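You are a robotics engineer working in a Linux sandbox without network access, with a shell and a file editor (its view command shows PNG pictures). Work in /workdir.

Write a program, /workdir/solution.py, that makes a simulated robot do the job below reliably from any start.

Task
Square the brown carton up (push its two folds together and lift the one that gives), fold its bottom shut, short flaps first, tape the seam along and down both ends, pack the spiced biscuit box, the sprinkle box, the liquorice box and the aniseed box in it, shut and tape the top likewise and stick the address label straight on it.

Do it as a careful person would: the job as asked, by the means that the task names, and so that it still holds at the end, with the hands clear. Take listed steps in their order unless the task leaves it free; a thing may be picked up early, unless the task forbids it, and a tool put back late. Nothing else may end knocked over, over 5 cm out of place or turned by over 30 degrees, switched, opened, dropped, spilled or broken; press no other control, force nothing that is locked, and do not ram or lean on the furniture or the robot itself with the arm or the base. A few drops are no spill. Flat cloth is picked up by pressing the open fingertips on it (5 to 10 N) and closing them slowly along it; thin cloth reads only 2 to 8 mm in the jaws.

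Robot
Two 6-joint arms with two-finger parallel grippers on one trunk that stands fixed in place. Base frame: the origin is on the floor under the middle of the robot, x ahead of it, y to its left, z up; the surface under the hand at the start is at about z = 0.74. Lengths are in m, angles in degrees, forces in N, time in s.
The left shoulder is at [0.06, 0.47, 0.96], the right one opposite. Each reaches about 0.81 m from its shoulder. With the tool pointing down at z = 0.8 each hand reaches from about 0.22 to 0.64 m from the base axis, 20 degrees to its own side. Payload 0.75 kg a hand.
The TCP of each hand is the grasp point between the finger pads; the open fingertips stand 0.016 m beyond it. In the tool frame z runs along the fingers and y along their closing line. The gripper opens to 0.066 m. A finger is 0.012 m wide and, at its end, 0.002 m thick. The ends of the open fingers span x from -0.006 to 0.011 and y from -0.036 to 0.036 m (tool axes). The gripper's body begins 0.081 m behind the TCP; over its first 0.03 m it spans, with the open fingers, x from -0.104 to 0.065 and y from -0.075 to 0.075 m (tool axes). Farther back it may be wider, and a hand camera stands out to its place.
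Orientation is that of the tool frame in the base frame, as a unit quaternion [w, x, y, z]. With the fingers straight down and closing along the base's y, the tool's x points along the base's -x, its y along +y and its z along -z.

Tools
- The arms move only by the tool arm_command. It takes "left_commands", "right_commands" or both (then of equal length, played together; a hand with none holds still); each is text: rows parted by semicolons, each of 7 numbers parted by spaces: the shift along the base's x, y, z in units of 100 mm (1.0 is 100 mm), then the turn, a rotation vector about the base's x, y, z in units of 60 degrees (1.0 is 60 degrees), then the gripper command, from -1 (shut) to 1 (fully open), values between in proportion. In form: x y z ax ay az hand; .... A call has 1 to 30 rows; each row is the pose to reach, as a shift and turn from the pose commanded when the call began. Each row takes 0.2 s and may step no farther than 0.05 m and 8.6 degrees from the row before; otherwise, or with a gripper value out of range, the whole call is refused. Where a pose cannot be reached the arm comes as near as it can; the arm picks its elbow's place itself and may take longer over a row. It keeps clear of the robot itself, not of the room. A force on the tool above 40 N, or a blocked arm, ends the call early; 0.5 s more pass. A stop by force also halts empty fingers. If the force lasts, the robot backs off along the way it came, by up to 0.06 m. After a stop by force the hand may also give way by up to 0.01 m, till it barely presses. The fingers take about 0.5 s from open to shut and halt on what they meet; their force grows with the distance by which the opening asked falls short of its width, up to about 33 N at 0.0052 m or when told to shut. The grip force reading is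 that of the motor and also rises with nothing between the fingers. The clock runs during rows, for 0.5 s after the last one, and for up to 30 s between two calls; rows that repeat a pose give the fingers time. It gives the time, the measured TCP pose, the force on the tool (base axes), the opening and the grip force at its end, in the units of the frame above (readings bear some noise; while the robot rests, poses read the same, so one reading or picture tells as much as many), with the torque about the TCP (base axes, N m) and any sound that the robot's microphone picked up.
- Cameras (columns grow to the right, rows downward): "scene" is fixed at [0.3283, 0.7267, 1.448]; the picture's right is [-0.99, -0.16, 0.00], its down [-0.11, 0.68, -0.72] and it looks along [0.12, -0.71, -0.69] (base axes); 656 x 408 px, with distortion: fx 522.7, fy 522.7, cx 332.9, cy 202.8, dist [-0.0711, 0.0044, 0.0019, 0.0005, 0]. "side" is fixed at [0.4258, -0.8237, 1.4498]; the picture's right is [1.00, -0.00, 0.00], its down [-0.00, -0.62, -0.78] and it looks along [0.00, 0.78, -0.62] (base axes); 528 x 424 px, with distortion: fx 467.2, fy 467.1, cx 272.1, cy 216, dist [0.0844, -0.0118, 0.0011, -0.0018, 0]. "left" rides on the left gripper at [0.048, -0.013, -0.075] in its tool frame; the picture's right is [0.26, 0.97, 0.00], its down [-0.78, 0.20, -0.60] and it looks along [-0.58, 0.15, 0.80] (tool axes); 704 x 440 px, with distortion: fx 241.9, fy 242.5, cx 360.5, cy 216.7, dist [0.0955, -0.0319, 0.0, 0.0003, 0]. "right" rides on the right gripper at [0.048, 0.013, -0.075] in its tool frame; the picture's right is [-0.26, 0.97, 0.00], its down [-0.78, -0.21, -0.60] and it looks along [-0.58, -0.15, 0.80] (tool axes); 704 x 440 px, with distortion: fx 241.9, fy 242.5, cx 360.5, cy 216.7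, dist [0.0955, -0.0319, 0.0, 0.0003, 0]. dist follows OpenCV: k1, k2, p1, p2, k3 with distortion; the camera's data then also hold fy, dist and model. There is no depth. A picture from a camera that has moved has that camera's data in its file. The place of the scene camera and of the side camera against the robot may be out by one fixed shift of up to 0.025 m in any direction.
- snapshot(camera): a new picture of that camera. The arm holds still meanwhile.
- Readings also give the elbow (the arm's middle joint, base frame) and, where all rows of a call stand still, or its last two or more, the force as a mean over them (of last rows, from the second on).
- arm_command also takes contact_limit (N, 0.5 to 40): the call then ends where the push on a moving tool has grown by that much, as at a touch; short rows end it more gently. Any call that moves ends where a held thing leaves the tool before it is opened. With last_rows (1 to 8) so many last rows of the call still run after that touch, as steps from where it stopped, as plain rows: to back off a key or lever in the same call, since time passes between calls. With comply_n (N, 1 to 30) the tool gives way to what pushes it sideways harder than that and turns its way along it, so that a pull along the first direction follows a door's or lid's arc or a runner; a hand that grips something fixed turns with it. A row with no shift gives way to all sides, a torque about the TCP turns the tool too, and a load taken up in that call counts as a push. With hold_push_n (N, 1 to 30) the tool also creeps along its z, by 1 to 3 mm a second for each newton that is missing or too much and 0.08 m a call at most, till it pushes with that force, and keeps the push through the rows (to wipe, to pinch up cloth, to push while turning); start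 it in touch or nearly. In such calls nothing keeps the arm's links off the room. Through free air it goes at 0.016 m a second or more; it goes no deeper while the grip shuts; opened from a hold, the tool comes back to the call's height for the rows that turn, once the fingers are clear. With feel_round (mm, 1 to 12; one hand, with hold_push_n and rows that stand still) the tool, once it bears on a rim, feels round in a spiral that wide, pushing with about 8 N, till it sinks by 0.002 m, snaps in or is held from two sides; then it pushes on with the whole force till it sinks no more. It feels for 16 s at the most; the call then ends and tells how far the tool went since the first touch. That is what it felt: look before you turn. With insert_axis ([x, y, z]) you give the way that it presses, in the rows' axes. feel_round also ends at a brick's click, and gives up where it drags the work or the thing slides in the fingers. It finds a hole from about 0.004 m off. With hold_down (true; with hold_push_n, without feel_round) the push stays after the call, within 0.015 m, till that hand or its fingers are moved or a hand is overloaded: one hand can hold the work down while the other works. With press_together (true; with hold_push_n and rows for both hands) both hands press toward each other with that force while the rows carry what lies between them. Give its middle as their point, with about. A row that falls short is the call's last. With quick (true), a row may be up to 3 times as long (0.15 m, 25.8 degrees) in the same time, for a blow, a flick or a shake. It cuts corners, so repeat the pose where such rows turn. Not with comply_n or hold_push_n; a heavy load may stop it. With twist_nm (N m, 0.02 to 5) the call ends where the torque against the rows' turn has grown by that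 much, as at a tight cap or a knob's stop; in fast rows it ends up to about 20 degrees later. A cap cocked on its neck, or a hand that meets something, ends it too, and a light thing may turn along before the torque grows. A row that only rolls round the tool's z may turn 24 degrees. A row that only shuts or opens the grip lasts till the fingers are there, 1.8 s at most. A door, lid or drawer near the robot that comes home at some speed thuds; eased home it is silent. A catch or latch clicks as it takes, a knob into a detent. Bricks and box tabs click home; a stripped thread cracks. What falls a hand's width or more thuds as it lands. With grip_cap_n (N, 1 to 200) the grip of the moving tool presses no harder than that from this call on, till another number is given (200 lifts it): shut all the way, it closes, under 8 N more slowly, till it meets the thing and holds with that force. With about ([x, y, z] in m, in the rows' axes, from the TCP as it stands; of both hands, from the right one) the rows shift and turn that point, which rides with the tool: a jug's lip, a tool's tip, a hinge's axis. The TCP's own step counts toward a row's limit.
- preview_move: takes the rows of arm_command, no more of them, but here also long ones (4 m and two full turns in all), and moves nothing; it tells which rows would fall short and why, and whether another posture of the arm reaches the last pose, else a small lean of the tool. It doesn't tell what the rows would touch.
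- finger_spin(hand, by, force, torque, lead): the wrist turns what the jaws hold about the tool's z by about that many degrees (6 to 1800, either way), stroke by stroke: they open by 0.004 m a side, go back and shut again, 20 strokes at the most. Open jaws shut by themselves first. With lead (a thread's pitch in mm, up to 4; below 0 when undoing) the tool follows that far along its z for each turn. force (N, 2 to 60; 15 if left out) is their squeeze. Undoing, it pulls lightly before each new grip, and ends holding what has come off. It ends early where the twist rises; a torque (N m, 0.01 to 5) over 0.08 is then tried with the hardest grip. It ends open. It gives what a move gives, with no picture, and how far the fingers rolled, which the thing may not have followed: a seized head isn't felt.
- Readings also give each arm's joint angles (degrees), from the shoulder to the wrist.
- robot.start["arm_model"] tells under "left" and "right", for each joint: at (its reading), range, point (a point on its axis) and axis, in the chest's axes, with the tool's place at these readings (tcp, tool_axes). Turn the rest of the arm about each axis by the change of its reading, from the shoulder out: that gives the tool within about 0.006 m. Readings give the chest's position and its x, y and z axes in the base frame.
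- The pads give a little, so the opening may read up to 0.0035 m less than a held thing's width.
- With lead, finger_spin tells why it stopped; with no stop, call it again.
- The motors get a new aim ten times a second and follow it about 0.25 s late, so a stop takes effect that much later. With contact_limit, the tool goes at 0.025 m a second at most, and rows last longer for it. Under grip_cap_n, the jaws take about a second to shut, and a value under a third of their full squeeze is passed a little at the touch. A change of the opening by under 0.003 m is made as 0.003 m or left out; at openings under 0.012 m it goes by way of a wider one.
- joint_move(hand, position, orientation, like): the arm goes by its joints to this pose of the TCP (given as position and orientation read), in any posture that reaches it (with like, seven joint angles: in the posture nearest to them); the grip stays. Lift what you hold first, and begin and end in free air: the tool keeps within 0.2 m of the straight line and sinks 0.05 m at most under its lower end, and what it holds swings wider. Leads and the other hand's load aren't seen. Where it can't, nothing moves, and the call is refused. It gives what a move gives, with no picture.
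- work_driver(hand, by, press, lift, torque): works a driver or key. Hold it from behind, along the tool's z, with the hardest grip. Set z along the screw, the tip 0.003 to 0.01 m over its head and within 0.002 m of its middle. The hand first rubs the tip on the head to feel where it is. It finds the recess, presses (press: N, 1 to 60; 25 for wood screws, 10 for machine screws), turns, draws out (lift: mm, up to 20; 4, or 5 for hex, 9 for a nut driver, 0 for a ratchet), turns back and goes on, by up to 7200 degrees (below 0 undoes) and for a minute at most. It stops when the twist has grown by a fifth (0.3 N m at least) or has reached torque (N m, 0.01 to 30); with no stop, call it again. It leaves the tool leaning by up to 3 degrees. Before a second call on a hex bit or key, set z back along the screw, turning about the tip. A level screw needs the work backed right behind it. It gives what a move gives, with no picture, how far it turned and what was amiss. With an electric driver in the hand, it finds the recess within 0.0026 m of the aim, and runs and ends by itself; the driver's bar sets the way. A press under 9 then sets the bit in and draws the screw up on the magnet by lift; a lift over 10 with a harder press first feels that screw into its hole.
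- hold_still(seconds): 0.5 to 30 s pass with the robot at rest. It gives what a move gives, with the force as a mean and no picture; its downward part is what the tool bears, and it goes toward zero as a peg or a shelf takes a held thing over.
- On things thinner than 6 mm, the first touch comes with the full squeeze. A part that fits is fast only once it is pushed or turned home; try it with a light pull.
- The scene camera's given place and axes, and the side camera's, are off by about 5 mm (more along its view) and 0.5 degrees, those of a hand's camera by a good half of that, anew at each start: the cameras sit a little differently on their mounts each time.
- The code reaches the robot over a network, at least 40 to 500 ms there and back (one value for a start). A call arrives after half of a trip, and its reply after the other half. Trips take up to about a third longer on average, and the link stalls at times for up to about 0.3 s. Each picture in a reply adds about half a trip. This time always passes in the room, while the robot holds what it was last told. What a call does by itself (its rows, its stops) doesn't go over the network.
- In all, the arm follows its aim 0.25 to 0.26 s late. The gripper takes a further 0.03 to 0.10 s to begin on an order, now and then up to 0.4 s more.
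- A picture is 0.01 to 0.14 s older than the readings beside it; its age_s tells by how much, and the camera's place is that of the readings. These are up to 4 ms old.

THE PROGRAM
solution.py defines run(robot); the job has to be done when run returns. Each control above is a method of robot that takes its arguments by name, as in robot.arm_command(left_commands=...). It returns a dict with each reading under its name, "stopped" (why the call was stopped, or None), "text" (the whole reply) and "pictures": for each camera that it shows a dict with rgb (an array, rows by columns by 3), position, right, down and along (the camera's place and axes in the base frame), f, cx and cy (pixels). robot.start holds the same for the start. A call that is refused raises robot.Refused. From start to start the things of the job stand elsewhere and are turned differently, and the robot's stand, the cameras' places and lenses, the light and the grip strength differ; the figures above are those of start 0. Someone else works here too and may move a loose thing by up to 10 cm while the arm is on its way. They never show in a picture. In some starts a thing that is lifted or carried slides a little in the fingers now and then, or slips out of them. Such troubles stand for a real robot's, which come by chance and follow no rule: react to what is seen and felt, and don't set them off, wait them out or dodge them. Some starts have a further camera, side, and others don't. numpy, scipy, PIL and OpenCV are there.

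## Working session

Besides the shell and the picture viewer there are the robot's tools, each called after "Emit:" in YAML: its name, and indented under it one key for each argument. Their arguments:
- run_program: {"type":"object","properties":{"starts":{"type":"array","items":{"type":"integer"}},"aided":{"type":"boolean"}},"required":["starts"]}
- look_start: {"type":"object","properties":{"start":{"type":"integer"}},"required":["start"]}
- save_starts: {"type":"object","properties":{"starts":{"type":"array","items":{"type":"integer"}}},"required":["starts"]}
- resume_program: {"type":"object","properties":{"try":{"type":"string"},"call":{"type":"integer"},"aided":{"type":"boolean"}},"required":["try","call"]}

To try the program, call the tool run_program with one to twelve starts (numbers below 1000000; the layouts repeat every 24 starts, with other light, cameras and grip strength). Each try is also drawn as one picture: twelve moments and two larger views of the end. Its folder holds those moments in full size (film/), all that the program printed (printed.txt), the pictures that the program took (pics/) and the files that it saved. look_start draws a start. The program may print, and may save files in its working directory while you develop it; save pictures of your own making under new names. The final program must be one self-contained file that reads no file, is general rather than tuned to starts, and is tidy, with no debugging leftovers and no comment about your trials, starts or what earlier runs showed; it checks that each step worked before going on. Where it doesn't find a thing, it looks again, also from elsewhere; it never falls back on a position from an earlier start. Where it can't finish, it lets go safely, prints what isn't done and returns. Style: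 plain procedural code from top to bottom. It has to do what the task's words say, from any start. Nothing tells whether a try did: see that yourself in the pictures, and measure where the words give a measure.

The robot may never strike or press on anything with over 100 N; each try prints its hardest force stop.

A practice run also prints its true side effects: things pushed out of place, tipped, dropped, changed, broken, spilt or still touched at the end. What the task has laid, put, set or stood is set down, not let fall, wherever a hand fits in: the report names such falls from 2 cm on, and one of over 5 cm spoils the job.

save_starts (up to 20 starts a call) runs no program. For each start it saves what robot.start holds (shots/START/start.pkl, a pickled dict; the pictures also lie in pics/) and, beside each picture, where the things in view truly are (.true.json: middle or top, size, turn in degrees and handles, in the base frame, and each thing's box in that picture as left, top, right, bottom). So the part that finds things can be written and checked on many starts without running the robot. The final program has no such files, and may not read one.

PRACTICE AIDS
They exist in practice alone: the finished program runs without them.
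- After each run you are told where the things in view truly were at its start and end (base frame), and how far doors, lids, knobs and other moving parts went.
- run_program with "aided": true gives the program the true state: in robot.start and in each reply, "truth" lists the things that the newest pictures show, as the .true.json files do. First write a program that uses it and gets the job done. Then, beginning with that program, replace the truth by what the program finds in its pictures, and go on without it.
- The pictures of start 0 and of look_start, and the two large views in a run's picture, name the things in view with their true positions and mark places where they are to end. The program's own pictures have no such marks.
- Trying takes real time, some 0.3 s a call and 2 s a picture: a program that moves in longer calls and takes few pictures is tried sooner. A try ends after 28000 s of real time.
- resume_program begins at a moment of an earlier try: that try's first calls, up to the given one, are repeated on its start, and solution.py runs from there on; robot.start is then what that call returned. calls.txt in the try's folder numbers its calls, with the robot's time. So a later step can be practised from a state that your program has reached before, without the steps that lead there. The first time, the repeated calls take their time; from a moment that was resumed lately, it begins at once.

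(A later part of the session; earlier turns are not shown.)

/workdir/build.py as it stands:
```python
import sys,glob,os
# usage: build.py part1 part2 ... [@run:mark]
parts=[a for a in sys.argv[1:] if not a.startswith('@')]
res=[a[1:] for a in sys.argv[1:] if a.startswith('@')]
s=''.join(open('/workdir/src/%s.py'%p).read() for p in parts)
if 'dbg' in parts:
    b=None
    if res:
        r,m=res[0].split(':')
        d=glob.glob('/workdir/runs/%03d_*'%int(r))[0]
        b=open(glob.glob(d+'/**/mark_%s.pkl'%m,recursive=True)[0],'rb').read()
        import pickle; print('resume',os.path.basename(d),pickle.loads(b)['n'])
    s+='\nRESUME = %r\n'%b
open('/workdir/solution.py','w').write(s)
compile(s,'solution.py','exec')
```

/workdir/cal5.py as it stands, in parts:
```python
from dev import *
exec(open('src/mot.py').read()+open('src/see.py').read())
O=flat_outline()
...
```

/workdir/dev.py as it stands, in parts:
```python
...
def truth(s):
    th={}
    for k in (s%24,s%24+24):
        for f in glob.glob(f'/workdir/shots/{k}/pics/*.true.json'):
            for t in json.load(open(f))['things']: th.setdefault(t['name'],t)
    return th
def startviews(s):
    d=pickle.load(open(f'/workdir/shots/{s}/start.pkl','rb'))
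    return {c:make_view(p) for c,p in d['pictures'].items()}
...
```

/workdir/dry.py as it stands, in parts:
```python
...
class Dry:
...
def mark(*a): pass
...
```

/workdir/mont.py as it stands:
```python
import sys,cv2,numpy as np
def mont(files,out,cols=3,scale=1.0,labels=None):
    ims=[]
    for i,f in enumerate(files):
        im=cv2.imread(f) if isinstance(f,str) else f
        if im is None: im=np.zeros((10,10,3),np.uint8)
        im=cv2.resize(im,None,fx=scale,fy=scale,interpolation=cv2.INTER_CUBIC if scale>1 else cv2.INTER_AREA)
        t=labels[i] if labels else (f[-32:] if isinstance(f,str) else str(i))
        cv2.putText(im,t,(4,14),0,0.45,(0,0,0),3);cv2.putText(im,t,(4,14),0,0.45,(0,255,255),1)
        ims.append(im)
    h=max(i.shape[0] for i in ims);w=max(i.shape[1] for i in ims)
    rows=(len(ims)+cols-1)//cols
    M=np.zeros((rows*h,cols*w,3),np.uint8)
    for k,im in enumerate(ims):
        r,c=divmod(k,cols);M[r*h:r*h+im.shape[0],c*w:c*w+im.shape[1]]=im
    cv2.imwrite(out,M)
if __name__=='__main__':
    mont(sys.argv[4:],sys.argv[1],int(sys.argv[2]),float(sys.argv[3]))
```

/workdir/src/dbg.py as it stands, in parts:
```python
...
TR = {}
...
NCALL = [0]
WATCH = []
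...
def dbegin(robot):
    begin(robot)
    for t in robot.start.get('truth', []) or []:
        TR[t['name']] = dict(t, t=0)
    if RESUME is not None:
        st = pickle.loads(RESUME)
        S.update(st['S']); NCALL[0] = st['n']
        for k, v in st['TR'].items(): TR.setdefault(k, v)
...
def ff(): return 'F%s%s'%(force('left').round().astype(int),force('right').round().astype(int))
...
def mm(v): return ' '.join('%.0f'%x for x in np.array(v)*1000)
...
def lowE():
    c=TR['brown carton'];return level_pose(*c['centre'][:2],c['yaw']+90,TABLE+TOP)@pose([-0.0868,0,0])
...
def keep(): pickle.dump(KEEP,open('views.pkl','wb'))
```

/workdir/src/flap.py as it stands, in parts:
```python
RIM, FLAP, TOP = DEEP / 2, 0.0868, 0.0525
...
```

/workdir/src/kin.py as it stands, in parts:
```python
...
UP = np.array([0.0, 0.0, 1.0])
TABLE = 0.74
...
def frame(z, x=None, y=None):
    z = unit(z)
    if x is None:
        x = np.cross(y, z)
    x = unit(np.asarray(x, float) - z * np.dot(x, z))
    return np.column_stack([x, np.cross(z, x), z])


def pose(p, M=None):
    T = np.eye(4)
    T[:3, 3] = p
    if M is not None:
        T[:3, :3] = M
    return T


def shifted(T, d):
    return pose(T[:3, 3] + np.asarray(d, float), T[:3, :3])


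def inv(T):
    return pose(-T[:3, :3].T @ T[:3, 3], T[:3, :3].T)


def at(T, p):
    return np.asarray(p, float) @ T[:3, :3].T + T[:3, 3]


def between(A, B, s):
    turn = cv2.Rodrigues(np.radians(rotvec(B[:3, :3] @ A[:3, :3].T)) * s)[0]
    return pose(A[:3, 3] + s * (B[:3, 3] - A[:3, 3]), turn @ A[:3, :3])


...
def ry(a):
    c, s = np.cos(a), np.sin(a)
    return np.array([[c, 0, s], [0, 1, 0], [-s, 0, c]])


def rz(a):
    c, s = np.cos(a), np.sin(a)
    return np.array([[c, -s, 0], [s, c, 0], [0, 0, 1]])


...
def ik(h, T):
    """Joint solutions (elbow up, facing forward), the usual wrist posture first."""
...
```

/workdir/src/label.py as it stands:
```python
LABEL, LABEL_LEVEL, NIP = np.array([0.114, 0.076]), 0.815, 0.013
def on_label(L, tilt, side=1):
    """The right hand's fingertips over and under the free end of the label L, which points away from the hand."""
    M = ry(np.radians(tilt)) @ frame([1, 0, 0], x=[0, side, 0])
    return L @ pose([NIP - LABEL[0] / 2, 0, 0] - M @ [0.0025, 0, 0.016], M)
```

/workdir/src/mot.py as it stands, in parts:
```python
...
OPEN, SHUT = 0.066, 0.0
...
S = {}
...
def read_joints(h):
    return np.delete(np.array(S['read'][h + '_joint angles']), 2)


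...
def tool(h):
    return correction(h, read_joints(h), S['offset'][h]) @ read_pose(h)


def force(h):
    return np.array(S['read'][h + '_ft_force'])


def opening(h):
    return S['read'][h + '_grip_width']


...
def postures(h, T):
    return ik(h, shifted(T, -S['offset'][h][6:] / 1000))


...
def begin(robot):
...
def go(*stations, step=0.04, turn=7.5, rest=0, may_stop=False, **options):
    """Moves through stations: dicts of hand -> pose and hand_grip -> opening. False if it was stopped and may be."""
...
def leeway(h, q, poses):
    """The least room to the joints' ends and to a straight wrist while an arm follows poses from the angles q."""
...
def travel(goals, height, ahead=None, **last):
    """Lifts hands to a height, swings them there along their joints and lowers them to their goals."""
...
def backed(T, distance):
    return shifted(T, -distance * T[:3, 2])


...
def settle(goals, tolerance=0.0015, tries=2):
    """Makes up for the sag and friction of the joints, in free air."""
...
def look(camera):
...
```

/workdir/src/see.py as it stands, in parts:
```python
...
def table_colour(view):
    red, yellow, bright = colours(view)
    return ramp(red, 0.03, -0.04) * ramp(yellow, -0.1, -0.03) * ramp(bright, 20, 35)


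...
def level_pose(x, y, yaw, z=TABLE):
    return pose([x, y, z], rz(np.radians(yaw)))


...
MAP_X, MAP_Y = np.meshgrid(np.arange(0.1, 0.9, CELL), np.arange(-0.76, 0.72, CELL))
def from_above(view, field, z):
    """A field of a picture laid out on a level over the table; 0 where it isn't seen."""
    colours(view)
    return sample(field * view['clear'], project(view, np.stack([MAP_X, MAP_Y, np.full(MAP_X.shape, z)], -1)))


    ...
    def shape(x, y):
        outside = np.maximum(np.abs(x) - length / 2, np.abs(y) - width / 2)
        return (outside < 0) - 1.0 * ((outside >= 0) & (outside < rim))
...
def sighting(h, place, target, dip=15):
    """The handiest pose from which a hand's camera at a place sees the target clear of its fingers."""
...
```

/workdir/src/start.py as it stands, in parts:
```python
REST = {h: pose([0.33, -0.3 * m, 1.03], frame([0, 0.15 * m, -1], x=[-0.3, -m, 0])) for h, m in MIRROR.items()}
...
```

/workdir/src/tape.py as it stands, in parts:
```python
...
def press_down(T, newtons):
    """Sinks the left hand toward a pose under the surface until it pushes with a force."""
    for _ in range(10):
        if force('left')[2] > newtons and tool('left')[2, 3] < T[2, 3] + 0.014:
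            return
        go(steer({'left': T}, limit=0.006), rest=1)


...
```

```bash
cd /workdir; cat > t5.py <<'E'
PARTS='kin cam mot see start sq stand flap turn tape pack label'.split()
exec(open('dry.py').read())
import json,glob
from dev import truth
E=level_pose(0.385,-0.1,46,TABLE+TOP)
for s in range(24):
    t=truth(s)['address label'];L=level_pose(*t['centre'][:2],t['yaw']+90,LABEL_LEVEL)
    R=Dry();begin(R)
    out=[]
    for half in (-1,1):
      G=E@pose([0.042*half,0,TOP],rz(np.pi/2))
      for side in (1,-1):
        for tilt in (25,35,45):
          T=on_label(L,tilt,side)
          way=[backed(T,0.05),T]+[shifted(on_label(between(L,G,s),tilt,side),0.07*UP) for s in np.linspace(0,1,12)]+[on_label(G,tilt,side)]
          out.append(max([leeway('right',q,way)*1 for q in postures('right',way[0])],default=-9))
    print(s,t['centre'][:2],t['yaw']+90,np.round(out).astype(int), [q.round() for q in ik('right',on_label(L,35,1))][:1])
E
python3 t5.py; sed -n 1,30p dev.py
```

```text
0 [0.635, -0.374] -33.0 [ 7 12 -1  7 13 -1  1  5 -1  2  5 -1] [array([  29.,   39.,   97.,  -81.,   47., -147.])]
1 [0.705, -0.366] 12.0 [7 5 5 7 4 5 4 5 5 3 4 5] [array([  7.,  38., 100., 163.,  13., -76.])]
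2 [0.615, -0.42] 0.0 [ 7 12 -1  7 13 -1  1  5 -1  2  5 -1] [array([   8.,   27.,  123., -165.,   26.,  -99.])]
3 [0.663, -0.327] 11.0 [ 7  8 -1  7  8 -1  1  5 -1  2  5 -1] [array([  14.,   34.,  109., -171.,   18.,  -97.])]
4 [0.588, -0.298] -8.0 [ 7 12 -1  7 13 -1  1  5 -1  2  5 -1] [array([  33.,   30.,  116., -110.,   35., -129.])]
5 [0.596, -0.334] -13.0 [ 7 12 -1  7 13 -1  1  5 -1  2  5 -1] [array([  30.,   30.,  116., -108.,   36., -130.])]
6 [0.606, -0.348] -20.0 [ 7 12 -1  7 13 -1  1  5 -1  2  5 -1] [array([  30.,   33.,  111.,  -98.,   39., -136.])]
7 [0.771, -0.378] -4.0 [ 7  1 17  7  2 -1  1 -1 16  2 -1 -1] [array([  12.,   48.,   79.,  -93.,   13., -167.])]
8 [0.581, -0.33] 16.0 [ 7 12 -1  7 13 -1  1  5 -1  2  5 -1] [array([ 14.,  25., 128.,  -4., -28.,  92.])]
9 [0.615, -0.27] 0.0 [ 7 12 -1  7 13 -1  1  5 -1  2  5 -1] [array([  31.,   32.,  111., -119.,   28., -129.])]
10 [0.615, -0.27] 0.0 [ 7 12 -1  7 13 -1  1  5 -1  2  5 -1] [array([  31.,   32.,  111., -119.,   28., -129.])]
11 [0.676, -0.27] 4.0 [ 7  7  5  7  7 -1  1  5  5  2  5 -1] [array([  25.,   38.,   99., -121.,   20., -135.])]
12 [0.641, -0.363] -21.0 [ 7 12 -1  7 13 -1  1  5 -1  2  5 -1] [array([  26.,   36.,  104.,  -95.,   37., -141.])]
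13 [0.627, -0.367] -21.0 [ 7 12 -1  7 13 -1  1  5 -1  2  5 -1] [array([  27.,   34.,  108.,  -98.,   38., -138.])]
14 [0.629, -0.337] 12.0 [ 7 11 -1  7 11 -1  1  5 -1  2  5 -1] [array([ 13.,  30., 117.,   3., -22.,  88.])]
15 [0.713, -0.361] -7.0 [ 7  6  8  7  3 -1  1  5  8  2  3 -1] [array([  17.,   40.,   94., -109.,   21., -145.])]
16 [0.683, -0.199] -33.0 [ 2  4 -1  0 -1 -1  1  4 -1  0 -1 -1] [array([  42.,   66.,   41.,  -59.,   68., -174.])]
17 [0.665, -0.37] 0.0 [ 7 10 -1  7 10 -1  1  5 -1  2  5 -1] [array([  14.,   33.,  109., -145.,   20., -115.])]
18 [0.665, -0.32] 0.0 [ 7  9 -1  7  9 -1  1  5 -1  2  5 -1] [array([  21.,   35.,  106., -128.,   22., -128.])]
19 [0.725, -0.326] -27.0 [ 7  8 -1  7 -1 -1  1  5 -1  2 -1 -1] [array([  27.,   52.,   71.,  -71.,   45., -167.])]
20 [0.648, -0.446] -20.0 [ 7 12 -1  7 13 -1  1  5 -1  2  5 -1] [array([  14.,   33.,  111., -113.,   30., -132.])]
21 [0.673, -0.388] 15.0 [15 11  8 14 11  7  6 11  8  7 11  7] [array([  3.,  34., 108., 149.,  19., -67.])]
22 [0.615, -0.27] 0.0 [ 7 12 -1  7 13 -1  1  5 -1  2  5 -1] [array([  31.,   32.,  111., -119.,   28., -129.])]
23 [0.565, -0.42] 0.0 [ 7 12  1  7 13  1  1  5  1  2  5  1] [array([   9.,   22.,  134., -165.,   32.,  -97.])]
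import sys,json,glob,pickle,os,re
import numpy as np, cv2
exec(open('/workdir/src/kin.py').read()+open('/workdir/src/cam.py').read())
from mont import mont
np.set_printoptions(precision=4,suppress=True,linewidth=200)
def loadview(f):
    p=json.load(open(f[:-4]+'.json')); p['rgb']=cv2.imread(f)[:,:,::-1]
    return make_view(p)
def ortho(v,T,xr,yr,res,z=0):
    xs=np.arange(xr[0],xr[1],res);ys=np.arange(yr[1],yr[0],-res)
    X,Y=np.meshgrid(xs,ys);P=at(T,np.stack([X,Y,0*X+z],-1))
    return sample(v['rgb'],project(v,P))
def grid(im,xr,yr,res,step=0.02):
    im=im.copy()
    for x in np.arange(np.ceil(xr[0]/step)*step,xr[1],step):
        u=int(round((x-xr[0])/res)); im[::4,min(u,im.shape[1]-1)]=(255,255,255); cv2.putText(im,'%d'%round(x*1000),(u+2,im.shape[0]-4),0,0.4,(255,255,0),1)
    for y in np.arange(np.ceil(yr[0]/step)*step,yr[1],step):
        u=int(round((yr[1]-y)/res)); im[min(u,im.shape[0]-1),::4]=(255,255,255); cv2.putText(im,'%d'%round(y*1000),(2,u-2),0,0.4,(255,255,0),1)
    return im
def gam(im,g=0.6): return (255*(im/255.)**g).astype('uint8')
def truth(s):
    th={}
    for k in (s%24,s%24+24):
        for f in glob.glob(f'/workdir/shots/{k}/pics/*.true.json'):
            for t in json.load(open(f))['things']: th.setdefault(t['name'],t)
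    return th
def startviews(s):
    d=pickle.load(open(f'/workdir/shots/{s}/start.pkl','rb'))
    return {c:make_view(p) for c,p in d['pictures'].items()}
def scatter(series,out,cols=3,size=(380,260)):
```

```bash
cd /workdir; cat > src/e3.py <<'E'
def ls(n):
    t=TR['address label'];T=tool('right')
    print(n,t['centre'],t['size'],t['yaw'],t['tilt'],t['foot_top_z'],'' if t['t']==NCALL[0] else '~','| tip',mm(at(T,[0.0025,0,0.016])),'w%.1f'%(opening('right')*1000),force('right').round(),TR['label feeder']['centre'])
def run(robot):
    dbegin(robot);S['end']='top';WATCH.extend(['brown carton','blue tape gun'])
    t=TR['address label'];L=level_pose(*t['centre'][:2],t['yaw']+90,LABEL_LEVEL)
    E=lowE();G=E@pose([-0.042,0,TOP],rz(np.pi/2))
    T=on_label(L,35)
    start=shifted(T,-0.035*L[:3,0]+0.004*UP)
    travel({'right':shifted(start,0.05*UP),'left':sighting('left',[0.5,-0.05,0.9],L[:3,3]+[-0.05,0,0],20)},0.87,{'right':[start,T]},right_grip=0.026,left_grip=OPEN)
    print(read_joints('right'))
    go({'right':start},step=0.01,rest=1);settle({'right':start});ls('start');look('right')
    go({'right':T},step=0.008,rest=1);settle({'right':T});ls('in');look('right');mark('in')
    go({'right_grip':SHUT,'rows':4});ls('shut');look('left')
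    for k in range(1,5):
        go({'right':shifted(T,k*(0.015*UP-0.008*L[:3,0]))},step=0.006,may_stop=True);ls('up')
        if k==2: look('left')
    look('left');look('right');mark('label')
    travel({'left':REST['left']},1.0)
    travel({'right':shifted(on_label(G,35),0.1*UP)},0.94,{'right':[on_label(G,35)]});ls('over');look('side');look('scene');look('right')
    print(read_joints('right'));mark('over')
    keep()
E
python3 build.py kin cam mot see dbg start sq stand flap turn tape pack label e3 @95:taped
```

```text
resume 095_start18 401
```

Emit:
resume_program:
  try: "095_start18"
  call: 401
  aided: true

```text
start 18: the program ran to its end; ended at 908 s after 26 calls; force stops 0; side effects: parcel label is still touched; picture: runs/099_start18/film.png
truly, at the start (base frame, m): brown carton middle [0.45, 0.035, 0.742], turned -90.0 degrees; spiced biscuit box middle [0.371, 0.256, 0.76], turned 163.0 degrees; brown carton inside top [0.405, 0.035, 0.828], turned -90.0 degrees; sprinkle box middle [0.468, 0.392, 0.76], turned 17.0 degrees; liquorice box middle [0.609, 0.355, 0.755], turned 0.0 degrees; aniseed box middle [0.637, 0.107, 0.756], turned -41.0 degrees; address label middle [0.665, -0.32, 0.815], turned -90.0 degrees; brown carton front bottom flap middle [0.356, 0.035, 0.742], turned to 0.0 degrees (shut 90.0, open 0.0); brown carton back bottom flap middle [0.356, -0.135, 0.752], turned to 0.0 degrees (shut 90.0, open 0.0); brown carton left bottom flap middle [0.36, 0.07, 0.749], turned to 0.0 degrees (shut 90.0, open 0.0); brown carton right bottom flap middle [0.36, -0.17, 0.745], turned to -0.0 degrees (shut 90.0, open 0.0); brown carton back wall middle [0.45, -0.135, 0.752], turned to 178.0 degrees (shut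 90.0, open 0.0); brown carton left wall middle [0.45, 0.07, 0.749], turned to 2.0 degrees (shut 90.0, open 0.0); brown carton right wall middle [0.45, -0.17, 0.745], turned to 2.0 degrees (shut 90.0, open 0.0); brown carton left top flap middle [0.54, 0.07, 0.749], turned to 0.0 degrees (shut 90.0, open 0.0); brown carton front top flap middle [0.544, 0.035, 0.742], turned to 0.0 degrees (shut 90.0, open 0.0)
truly, at the end (base frame, m): brown carton middle [0.448, -0.037, 0.792], turned -45.0 degrees; address label middle [0.365, -0.136, 0.912], turned 45.0 degrees; brown carton right top flap middle [0.441, -0.153, 0.839], turned to 90.0 degrees (shut 90.0, open 0.0); brown carton back top flap middle [0.354, -0.128, 0.843], turned to 90.3 degrees (shut 90.0, open 0.0); brown carton front top flap middle [0.417, -0.068, 0.843], turned to 90.3 degrees (shut 90.0, open 0.0); brown carton back wall middle [0.323, -0.158, 0.792], turned to 89.4 degrees (shut 90.0, open 0.0); brown carton right wall middle [0.471, -0.184, 0.792], turned to 90.6 degrees (shut 90.0, open 0.0); brown carton left top flap middle [0.33, -0.042, 0.839], turned to 90.0 degrees (shut 90.0, open 0.0); brown carton left wall middle [0.3, -0.011, 0.792], turned to 90.6 degrees (shut 90.0, open 0.0); blue tape gun middle [0.469, -0.397, 0.769], turned -11.0 degrees; label feeder middle [0.691, -0.32, 0.777], turned -90.0 degrees
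truly, parts that move: brown carton front bottom flap turns from 90 (shut) to 0 (open) degrees: 0 at the start, 0 to 0 on the way, 0 at the end; brown carton back bottom flap turns from 90 (shut) to 0 (open) degrees: 0 at the start, 0 to 0 on the way, 0 at the end; brown carton left bottom flap turns from 90 (shut) to 0 (open) degrees: 0 at the start, 0 to 0 on the way, 0 at the end; brown carton right bottom flap turns from 90 (shut) to 0 (open) degrees: -0 at the start, -0 to -0 on the way, -0 at the end; brown carton back wall turns from 90 (shut) to 0 (open) degrees: 178 at the start, 89.4 to 178 on the way, 89.4 at the end; brown carton left wall turns from 90 (shut) to 0 (open) degrees: 2 at the start, 2 to 90.6 on the way, 90.6 at the end; brown carton right wall turns from 90 (shut) to 0 (open) degrees: 2 at the start, 2 to 90.6 on the way, 90.6 at the end; brown carton left top flap turns from 90 (shut) to 0 (open) degrees: 0 at the start, 0 to 90 on the way, 90 at the end
[ 23.7  24.  111.6  63.5 -17.8  39.2]
start [0.665, -0.32, 0.815] [0.076, 0.114, 0.0] -90.0 0 [0.814, 0.816]  | tip 586 -321 819 w25.9 [-0. -1.  0.] [0.691, -0.32, 0.777]
in [0.665, -0.32, 0.815] [0.076, 0.114, 0.0] -90.0 0 [0.814, 0.816]  | tip 622 -320 816 w25.9 [1. 1. 1.] [0.691, -0.32, 0.777]
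MARK in 411 t=885
shut [0.668, -0.32, 0.826] [0.076, 0.114, 0.0] -90.0 0 [0.815, 0.836]  | tip 626 -321 827 w0.0 [-5. -0. 10.] [0.691, -0.32, 0.777]
up [0.658, -0.321, 0.826] [0.076, 0.114, 0.0] -90.0 0 [0.815, 0.837]  | tip 616 -322 828 w0.0 [ 6.  1. -5.] [0.691, -0.32, 0.777]
up [0.648, -0.319, 0.834] [0.076, 0.114, 0.0] -90.0 17 [0.815, 0.852]  | tip 607 -320 843 w0.0 [ 5.  1. -3.] [0.691, -0.32, 0.777]
up [0.637, -0.32, 0.841] [0.076, 0.114, 0.0] -90.0 27 [0.815, 0.868]  | tip 599 -320 859 w0.0 [ 5.  1. -4.] [0.691, -0.32, 0.777]
up [0.625, -0.32, 0.849] [0.076, 0.114, 0.0] -90.0 39 [0.815, 0.884]  | tip 591 -321 875 w0.0 [ 4.  0. -3.] [0.691, -0.32, 0.777]
MARK label 420 t=894
over [0.365, -0.136, 0.912] [0.076, 0.114, 0.0] 45.0 47 [0.873, 0.952]  | tip 387 -159 944 w0.0 [-6. -3.  0.] [0.691, -0.32, 0.777]
[ 23.3  34.6  76.1  46.6  98.  -28.8]
MARK over 427 t=907
```

```bash
cd /workdir; cat sh.py; ls runs/099_start18/pics | tail -20; python3 sh.py 99 3 0.75 own
```

```text
# usage: sh.py run cols scale [index list or camera filter]
from dev import *
d=sorted(glob.glob('runs/%03d_*'%int(sys.argv[1].split(':')[0])))
if ':' in sys.argv[1]: d=[x for x in d if x.endswith('start'+sys.argv[1].split(':')[1])]
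d=d[0]
fs=[f for f in sorted(glob.glob(d+'/pics/*.png')) if '/000_' not in f]
sel=sys.argv[4:]
if sel and sel[0]=='film': fs=sorted(glob.glob(d+'/film/*.png'));sel=sel[1:]
if sel and sel[0]=='own': fs=sorted(glob.glob(d+'/*.png')+glob.glob(d+'/*.jpg'));fs=[f for f in fs if 'film' not in f];sel=sel[1:]
if sel and not sel[0].lstrip('-').replace(':','').replace('-','').isdigit(): fs=[f for f in fs if sel[0] in os.path.basename(f)];sel=sel[1:]
if sel:
    o=[]
    for s in sel:
        if ':' in s: o+=fs[slice(*[int(x) if x else None for x in s.split(':')])]
        else: o.append(fs[int(s)])
    fs=o
print(len(fs))
mont([gam(cv2.imread(f),0.75) for f in fs],'v/a.png',int(sys.argv[2]),float(sys.argv[3]),[os.path.basename(f) for f in fs])
475_side.json
475_side.png
481_right.json
481_right.png
485_right.json
485_right.png
487_left.json
487_left.png
490_left.json
490_left.png
493_left.json
493_left.png
494_right.json
494_right.png
499_side.json
499_side.png
500_scene.json
500_scene.png
501_right.json
501_right.png
0Traceback (most recent call last):
  File "/workdir/sh.py", line 18, in <module>
    mont([gam(cv2.imread(f),0.75) for f in fs],'v/a.png',int(sys.argv[2]),float(sys.argv[3]),[os.path.basename(f) for f in fs])
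    ~~~~^^^^^^^^^^^^^^^^^^^^^^^^^^^^^^^^^^^^^^^^^^^^^^^^^^^^^^^^^^^^^^^^^^^^^^^^^^^^^^^^^^^^^^^^^^^^^^^^^^^^^^^^^^^^^^^^^^^^^^^
  File "/workdir/mont.py", line 11, in mont
    h=max(i.shape[0] for i in ims);w=max(i.shape[1] for i in ims)
ValueError: max() iterable argument is empty
```

View /workdir/v/a.png

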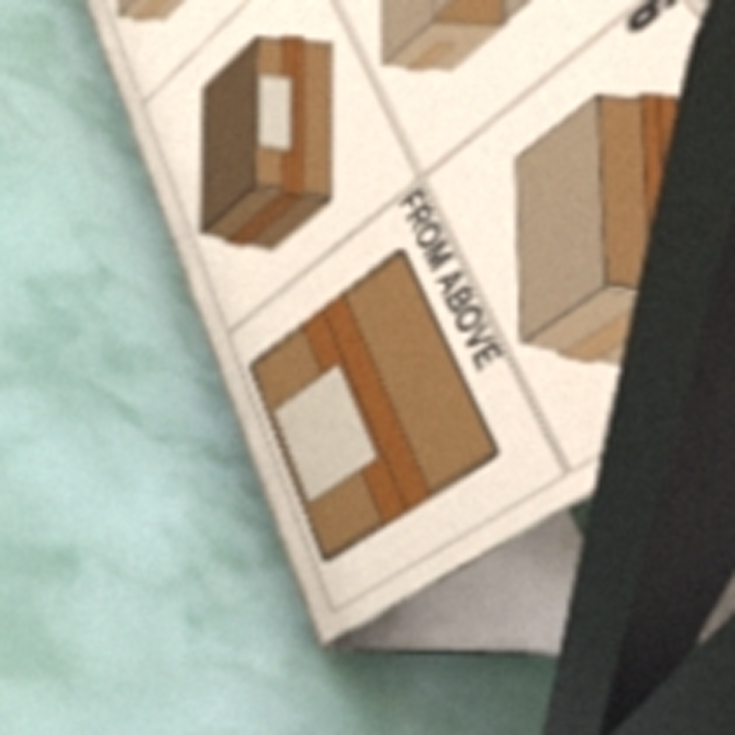

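```bash
cd /workdir; python3 sh.py 99 3 0.75 -9:
```

```text
9
```

View /workdir/v/a.png

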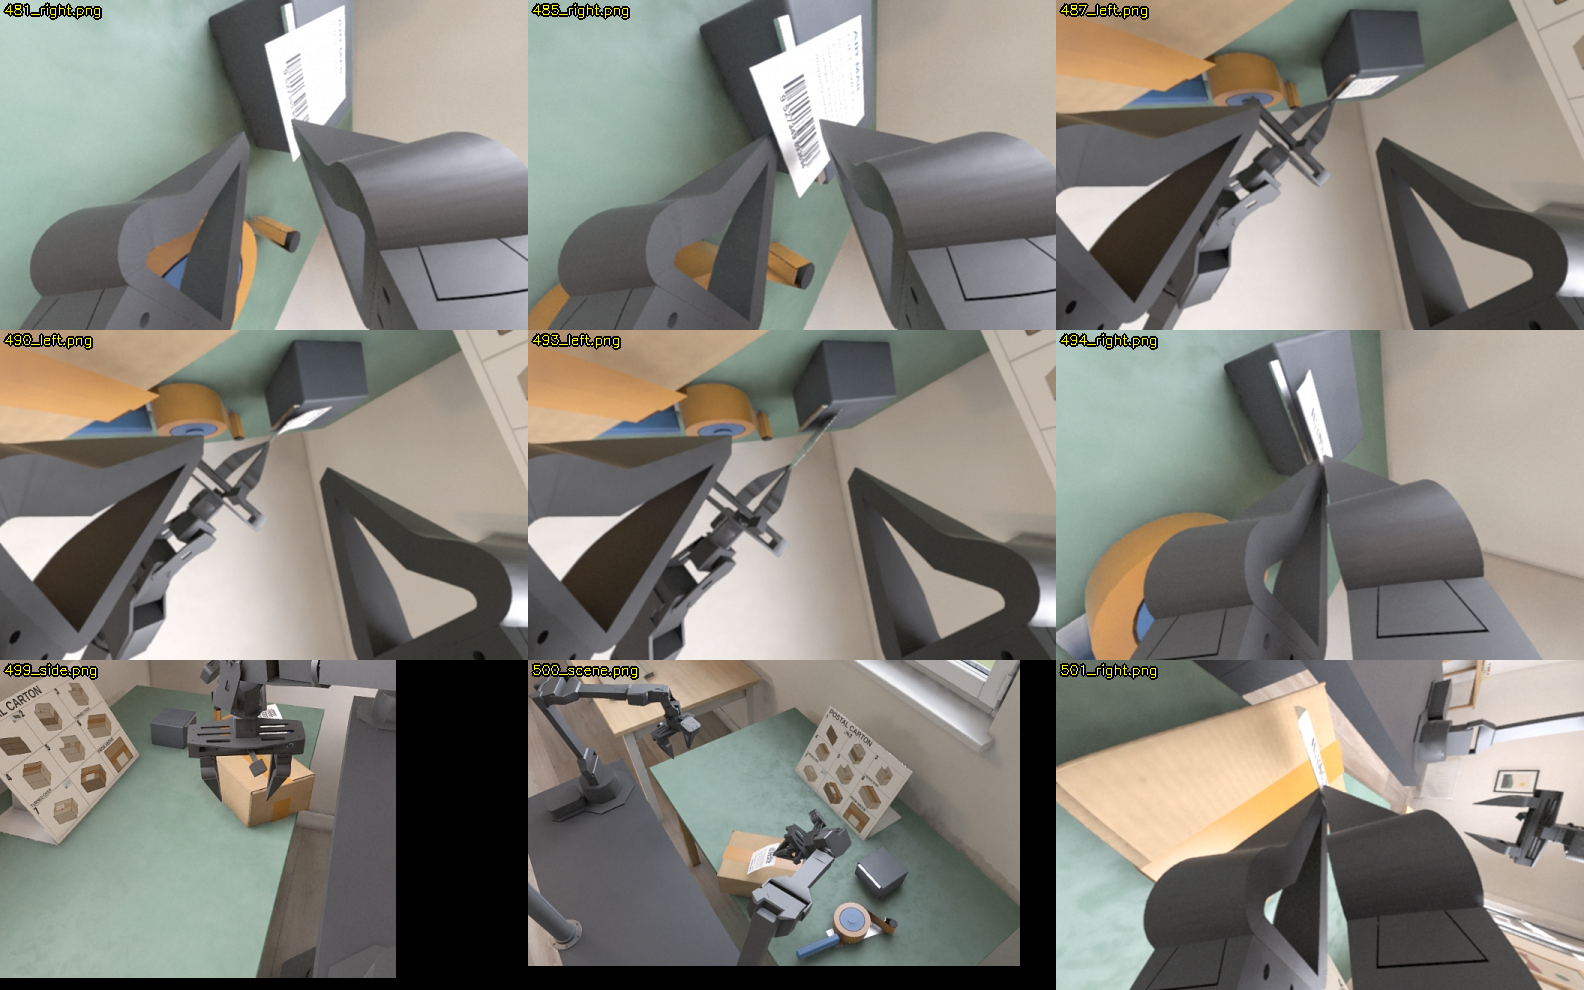

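```bash
cd /workdir; cat > src/label.py <<'E'


LABEL, LABEL_LEVEL, NIP, SLANT = np.array([0.114, 0.076]), 0.815, 0.013, 35


def on_label(L, along, up):
    """The right hand pointing along the label L, its fingertips one over the other at a place from the label's free end."""
    M = ry(np.radians(SLANT)) @ frame([1, 0, 0], x=[0, 1, 0])
    return L @ pose([along - LABEL[0] / 2, 0, up] - M @ [0.0025, 0, 0.016], M)


def dabbing(L, along, across, up):
    """The left hand's shut fingertips at a place on the label L, leaning away from its free end."""
    M = frame([-np.sin(np.radians(30)), 0, -np.cos(np.radians(30))], x=[1, 0, 0])
    return L @ pose([along, across, up] - M @ [0.008, 0, 0.016], M)
E
cat > src/e3.py <<'E'
def ls(n):
    t=TR['address label'];T=tool('right');G=S['G']
    print(n,mm(at(inv(G),t['centre'])),'y%.0f t%.0f'%(t['yaw'],t['tilt']),mm(np.array(t['foot_top_z'])-G[2,3]),'' if t['t']==NCALL[0] else '~','| tip',mm(at(inv(G)@T,[0.0025,0,0.016])),'w%.1f'%(opening('right')*1000),ff())
def run(robot):
    dbegin(robot);S['end']='top';WATCH.extend(['brown carton','blue tape gun'])
    E=lowE();G=S['G']=E@pose([-0.042,0,TOP],rz(np.pi/2))
    go({'right':on_label(G,0.0405,0.085)},step=0.015,rest=1);settle({'right':on_label(G,0.0405,0.085)});ls('above')
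    go({'right':on_label(G,0.0405,0.069)},step=0.005,rest=1);ls('touch')
    for a in (38,32,26,20,14,8.5):
        r=np.interp(a,[8.5,43],[0.0975,0.1005])
        go({'right':on_label(G,0.114-r*np.cos(np.radians(a)),r*np.sin(np.radians(a)))},step=0.005,rest=1);ls('a%d'%a)
    look('right');look('scene');mark('laid')
    travel({'left':dabbing(G,0.03,0,0.03)},0.95,left_grip=SHUT)
    go({'left':dabbing(G,0.03,0,0.004)},step=0.008,rest=1);press_down(dabbing(G,0.03,0,-0.01),8);ls('held')
    look('left');look('right')
    go({'right_grip':0.012,'rows':3});ls('open');look('right')
    for k in (1,2,3):
        go({'right':on_label(G,0.0175-0.012*k,0.0143+0.002*k)},step=0.006,rest=1);ls('back')
    look('right');look('left');mark('back')
    keep()
E
python3 build.py kin cam mot see dbg start sq stand flap turn tape pack label e3 @99:over
```

```text
resume 099_start18 427
```

Emit:
resume_program:
  try: "099_start18"
  call: 427
  aided: true

```text
start 18: the program ran to its end; ended at 942 s after 26 calls; force stops 0; side effects: parcel label is still touched; picture: runs/100_start18/film.png
truly, at the start (base frame, m): brown carton middle [0.45, 0.035, 0.742], turned -90.0 degrees; spiced biscuit box middle [0.371, 0.256, 0.76], turned 163.0 degrees; brown carton inside top [0.405, 0.035, 0.828], turned -90.0 degrees; sprinkle box middle [0.468, 0.392, 0.76], turned 17.0 degrees; liquorice box middle [0.609, 0.355, 0.755], turned 0.0 degrees; aniseed box middle [0.637, 0.107, 0.756], turned -41.0 degrees; address label middle [0.665, -0.32, 0.815], turned -90.0 degrees; brown carton front bottom flap middle [0.356, 0.035, 0.742], turned to 0.0 degrees (shut 90.0, open 0.0); brown carton back bottom flap middle [0.356, -0.135, 0.752], turned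 to 0.0 degrees (shut 90.0, open 0.0); brown carton left bottom flap middle [0.36, 0.07, 0.749], turned to 0.0 degrees (shut 90.0, open 0.0); brown carton right bottom flap middle [0.36, -0.17, 0.745], turned to -0.0 degrees (shut 90.0, open 0.0); brown carton back wall middle [0.45, -0.135, 0.752], turned to 178.0 degrees (shut 90.0, open 0.0); brown carton left wall middle [0.45, 0.07, 0.749], turned to 2.0 degrees (shut 90.0, open 0.0); brown carton right wall middle [0.45, -0.17, 0.745], turned to 2.0 degrees (shut 90.0, open 0.0); brown carton left top flap middle [0.54, 0.07, 0.749], turned to 0.0 degrees (shut 90.0, open 0.0); brown carton front top flap middle [0.544, 0.035, 0.742], turned to 0.0 degrees (shut 90.0, open 0.0)
truly, at the end (base frame, m): brown carton middle [0.448, -0.038, 0.792], turned -45.0 degrees; address label middle [0.356, -0.126, 0.845], turned 45.0 degrees; brown carton back top flap middle [0.354, -0.128, 0.843], turned to 90.2 degrees (shut 90.0, open 0.0); brown carton right top flap middle [0.442, -0.154, 0.839], turned to 90.0 degrees (shut 90.0, open 0.0); brown carton left top flap middle [0.33, -0.043, 0.839], turned to 90.0 degrees (shut 90.0, open 0.0); brown carton back wall middle [0.324, -0.159, 0.792], turned to 89.4 degrees (shut 90.0, open 0.0); brown carton front top flap middle [0.418, -0.068, 0.843], turned to 90.2 degrees (shut 90.0, open 0.0); brown carton right wall middle [0.472, -0.185, 0.792], turned to 90.6 degrees (shut 90.0, open 0.0); brown carton left wall middle [0.3, -0.012, 0.792], turned to 90.6 degrees (shut 90.0, open 0.0); brown carton back bottom flap middle [0.354, -0.128, 0.742], turned to 90.0 degrees (shut 90.0, open 0.0); brown carton right bottom flap middle [0.442, -0.154, 0.745], turned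 to 89.7 degrees (shut 90.0, open 0.0); blue tape gun middle [0.469, -0.397, 0.769], turned -11.0 degrees; label feeder middle [0.691, -0.32, 0.777], turned -90.0 degrees
truly, parts that move: brown carton front bottom flap turns from 90 (shut) to 0 (open) degrees: 0 at the start, 0 to 0 on the way, 0 at the end; brown carton back bottom flap turns from 90 (shut) to 0 (open) degrees: 0 at the start, 0 to 90 on the way, 90 at the end; brown carton left bottom flap turns from 90 (shut) to 0 (open) degrees: 0 at the start, 0 to 0 on the way, 0 at the end; brown carton right bottom flap turns from 90 (shut) to 0 (open) degrees: -0 at the start, -0 to 89.7 on the way, 89.7 at the end; brown carton back wall turns from 90 (shut) to 0 (open) degrees: 178 at the start, 89.4 to 178 on the way, 89.4 at the end; brown carton left wall turns from 90 (shut) to 0 (open) degrees: 2 at the start, 2 to 90.6 on the way, 90.6 at the end; brown carton right wall turns from 90 (shut) to 0 (open) degrees: 2 at the start, 2 to 90.6 on the way, 90.6 at the end; brown carton left top flap turns from 90 (shut) to 0 (open) degrees: 0 at the start, 0 to 90 on the way, 90 at the end
above 15 1 52 y45 t47 13 92  | tip -17 1 84 w0.0 F[ 2 -2  0][ 0  0 -3]
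touch 16 1 38 y45 t45 -1 77  | tip -17 2 69 w0.0 F[ 2 -2  1][-1 -1  2]
a38 16 2 34 y45 t38 -1 68  | tip -20 2 61 w0.0 F[ 2 -1  0][-6 -2  1]
a32 11 -0 31 y45 t34 0 62  | tip -27 1 54 w0.0 F[ 2 -2  0][-3  0  0]
a26 10 -0 25 y45 t27 -1 51  | tip -31 1 44 w0.0 F[ 2 -1  1][-6 -3  1]
a20 8 -1 21 y45 t21 0 43  | tip -35 1 35 w0.0 F[ 2 -1  0][-4 -1  1]
a14 6 -1 16 y45 t13 0 32  | tip -37 0 24 w0.0 F[ 2 -1 -1][-3 -1  1]
a8 6 -1 11 y45 t1 0 23  | tip -38 -0 16 w0.0 F[ 2  0 -1][-6 -1  1]
MARK laid 439 t=923
held 6 -2 11 y45 t0 -1 22  | tip -39 -0 14 w0.0 F[-4  6 10][-3 -1  1]
open 4 -1 8 y45 t0 -1 17  | tip -39 -0 14 w11.9 F[-3  7 10][-2  0  0]
back 4 -1 6 y45 t0 -1 12  | tip -50 1 16 w11.9 F[-4  6 10][-6 -3  1]
back 2 -1 0 y45 t0 -1 1  | tip -62 -0 19 w11.9 F[-4  6 11][-7 -2  1]
back 2 -1 0 y45 t0 -1 1  | tip -75 -0 21 w11.9 F[-4  6 10][-6 -1  1]
MARK back 453 t=941
```

```bash
cd /workdir; python3 sh.py 100 3 0.75 -7:
```

```text
7
```

View /workdir/v/a.png

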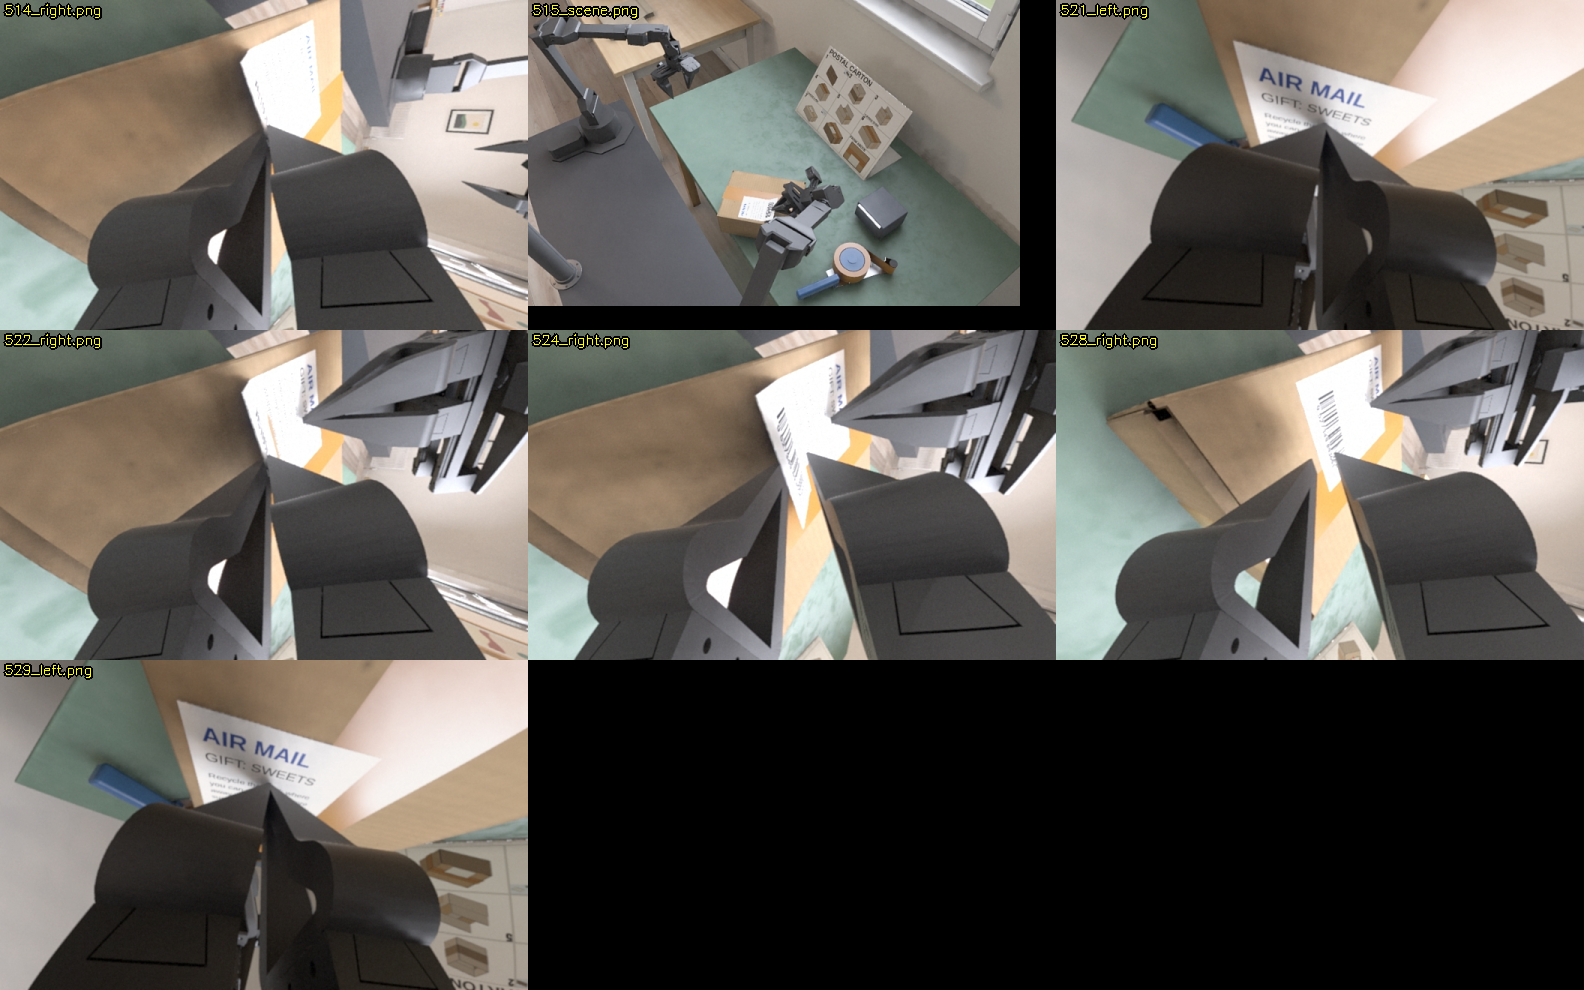

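```bash
cd /workdir; cat > lay.py <<'E'
from dev import *
HANDS=('left','right')
exec(open('src/see.py').read())
ims=[]
for s in range(24):
    V=[]
    for k in (s,s+24):
        if os.path.exists(f'shots/{k}'):
            for c,v in startviews(k).items():
                v.update(camera=c,opening=0.066);V.append(v)
    free=np.max([from_above(v,table_colour(v),TABLE) for v in V],0)
    m=cv2.morphologyEx((free>0.6).astype('uint8'),cv2.MORPH_OPEN,np.ones((3,3)))
    n,l,stt,_=cv2.connectedComponentsWithStats(m);m=np.isin(l,1+np.flatnonzero(stt[1:,4]>300))
    pts=np.column_stack([MAP_X[m],MAP_Y[m]]).astype('float32');r=cv2.minAreaRect(pts);bp=cv2.boxPoints(r)
    sc=330
    im=np.zeros((int(0.85*sc),int(1.5*sc),3),'uint8')
    def px(P): P=np.array(P).reshape(-1,np.shape(P)[-1]);return np.column_stack([(0.74-P[:,1])*sc,(0.95-P[:,0])*sc]).astype('int32')
    for p in px(pts): cv2.circle(im,tuple(int(a) for a in p),1,(0,70,0),-1)
    t=truth(s);col={'spiced biscuit box':(0,0,255),'sprinkle box':(0,255,255),'liquorice box':(160,160,160),'aniseed box':(255,100,0),'blue tape gun':(255,200,0),'label feeder':(255,255,255),'leaflet':(255,0,255)}
    for k,c in col.items():
        if k in t:
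            a,b=t[k]['size'][:2];F=level_pose(*t[k]['centre'][:2],t[k]['yaw']);cv2.polylines(im,[px(at(F,[[a/2,b/2,0],[-a/2,b/2,0],[-a/2,-b/2,0],[a/2,-b/2,0]]))],True,c,1)
    c=t['brown carton'];F=level_pose(*c['centre'][:2],c['yaw']+90);cv2.polylines(im,[px(at(F,[[.137,.12,0],[-.137,.12,0],[-.137,-.29,0],[.137,-.29,0]]))],True,(80,140,200),1)
    for x in (0.15,0.3,0.5,0.7): im[px([[x,0]])[0,1],::6]=200
    for y in (-0.4,-0.2,0,0.2,0.4): im[::6,px([[0,y]])[0,0]]=200
    hull=cv2.convexHull(pts)[:,0]
    def edge(y):
        xs=MAP_X[0];return min([x for x in xs if cv2.pointPolygonTest(hull,(float(x),y),False)>=0],default=9)
    print(s,'edge %.3f %.3f %.3f'%(edge(-0.3),edge(0),edge(0.3)),'ymax %.2f ymin %.2f'%(pts[:,1].max(),pts[:,1].min()),[k for k in t if k not in col and 'carton' not in k and 'label' not in k],t.get('leaflet',{}).get('centre'),t.get('leaflet',{}).get('size'))
    ims.append(im)
mont(ims,'v/a.png',4,1.0,[str(s) for s in range(24)])
E
python3 lay.py
```

```text
0 edge 0.100 0.100 0.100 ymax 0.62 ymin -0.76 [] None None
1 edge 0.100 0.100 0.112 ymax 0.55 ymin -0.76 [] None None
2 edge 0.184 0.192 0.196 ymax 0.66 ymin -0.76 [] None None
3 edge 0.100 0.140 0.176 ymax 0.57 ymin -0.76 [] None None
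4 edge 0.148 0.148 0.152 ymax 0.61 ymin -0.72 [] None None
5 edge 0.160 0.160 0.164 ymax 0.56 ymin -0.76 [] None None
6 edge 0.140 0.140 0.144 ymax 0.63 ymin -0.75 [] None None
7 edge 0.292 0.296 0.296 ymax 0.54 ymin -0.76 [] None None
8 edge 0.136 0.140 0.144 ymax 0.59 ymin -0.76 [] None None
9 edge 0.152 0.116 0.160 ymax 0.66 ymin -0.67 [] None None
10 edge 0.212 0.212 0.212 ymax 0.66 ymin -0.68 [] None None
11 edge 0.220 0.232 0.248 ymax 0.68 ymin -0.68 [] None None
12 edge 0.136 0.136 0.140 ymax 0.51 ymin -0.76 [] None None
13 edge 0.148 0.148 0.152 ymax 0.54 ymin -0.76 [] None None
14 edge 0.208 0.208 0.212 ymax 0.62 ymin -0.72 [] None None
15 edge 0.188 0.188 0.188 ymax 0.57 ymin -0.76 [] None None
16 edge 0.200 0.196 0.196 ymax 0.72 ymin -0.62 [] None None
17 edge 0.260 0.260 0.260 ymax 0.60 ymin -0.76 [] None None
18 edge 0.268 0.268 0.268 ymax 0.64 ymin -0.76 [] None None
19 edge 0.188 0.192 0.200 ymax 0.57 ymin -0.76 [] None None
20 edge 0.196 0.196 0.200 ymax 0.49 ymin -0.76 [] None None
21 edge 0.144 0.144 0.144 ymax 0.50 ymin -0.76 [] None None
22 edge 0.208 0.208 0.212 ymax 0.70 ymin -0.67 [] None None
23 edge 0.152 0.148 0.148 ymax 0.52 ymin -0.76 [] None None
```

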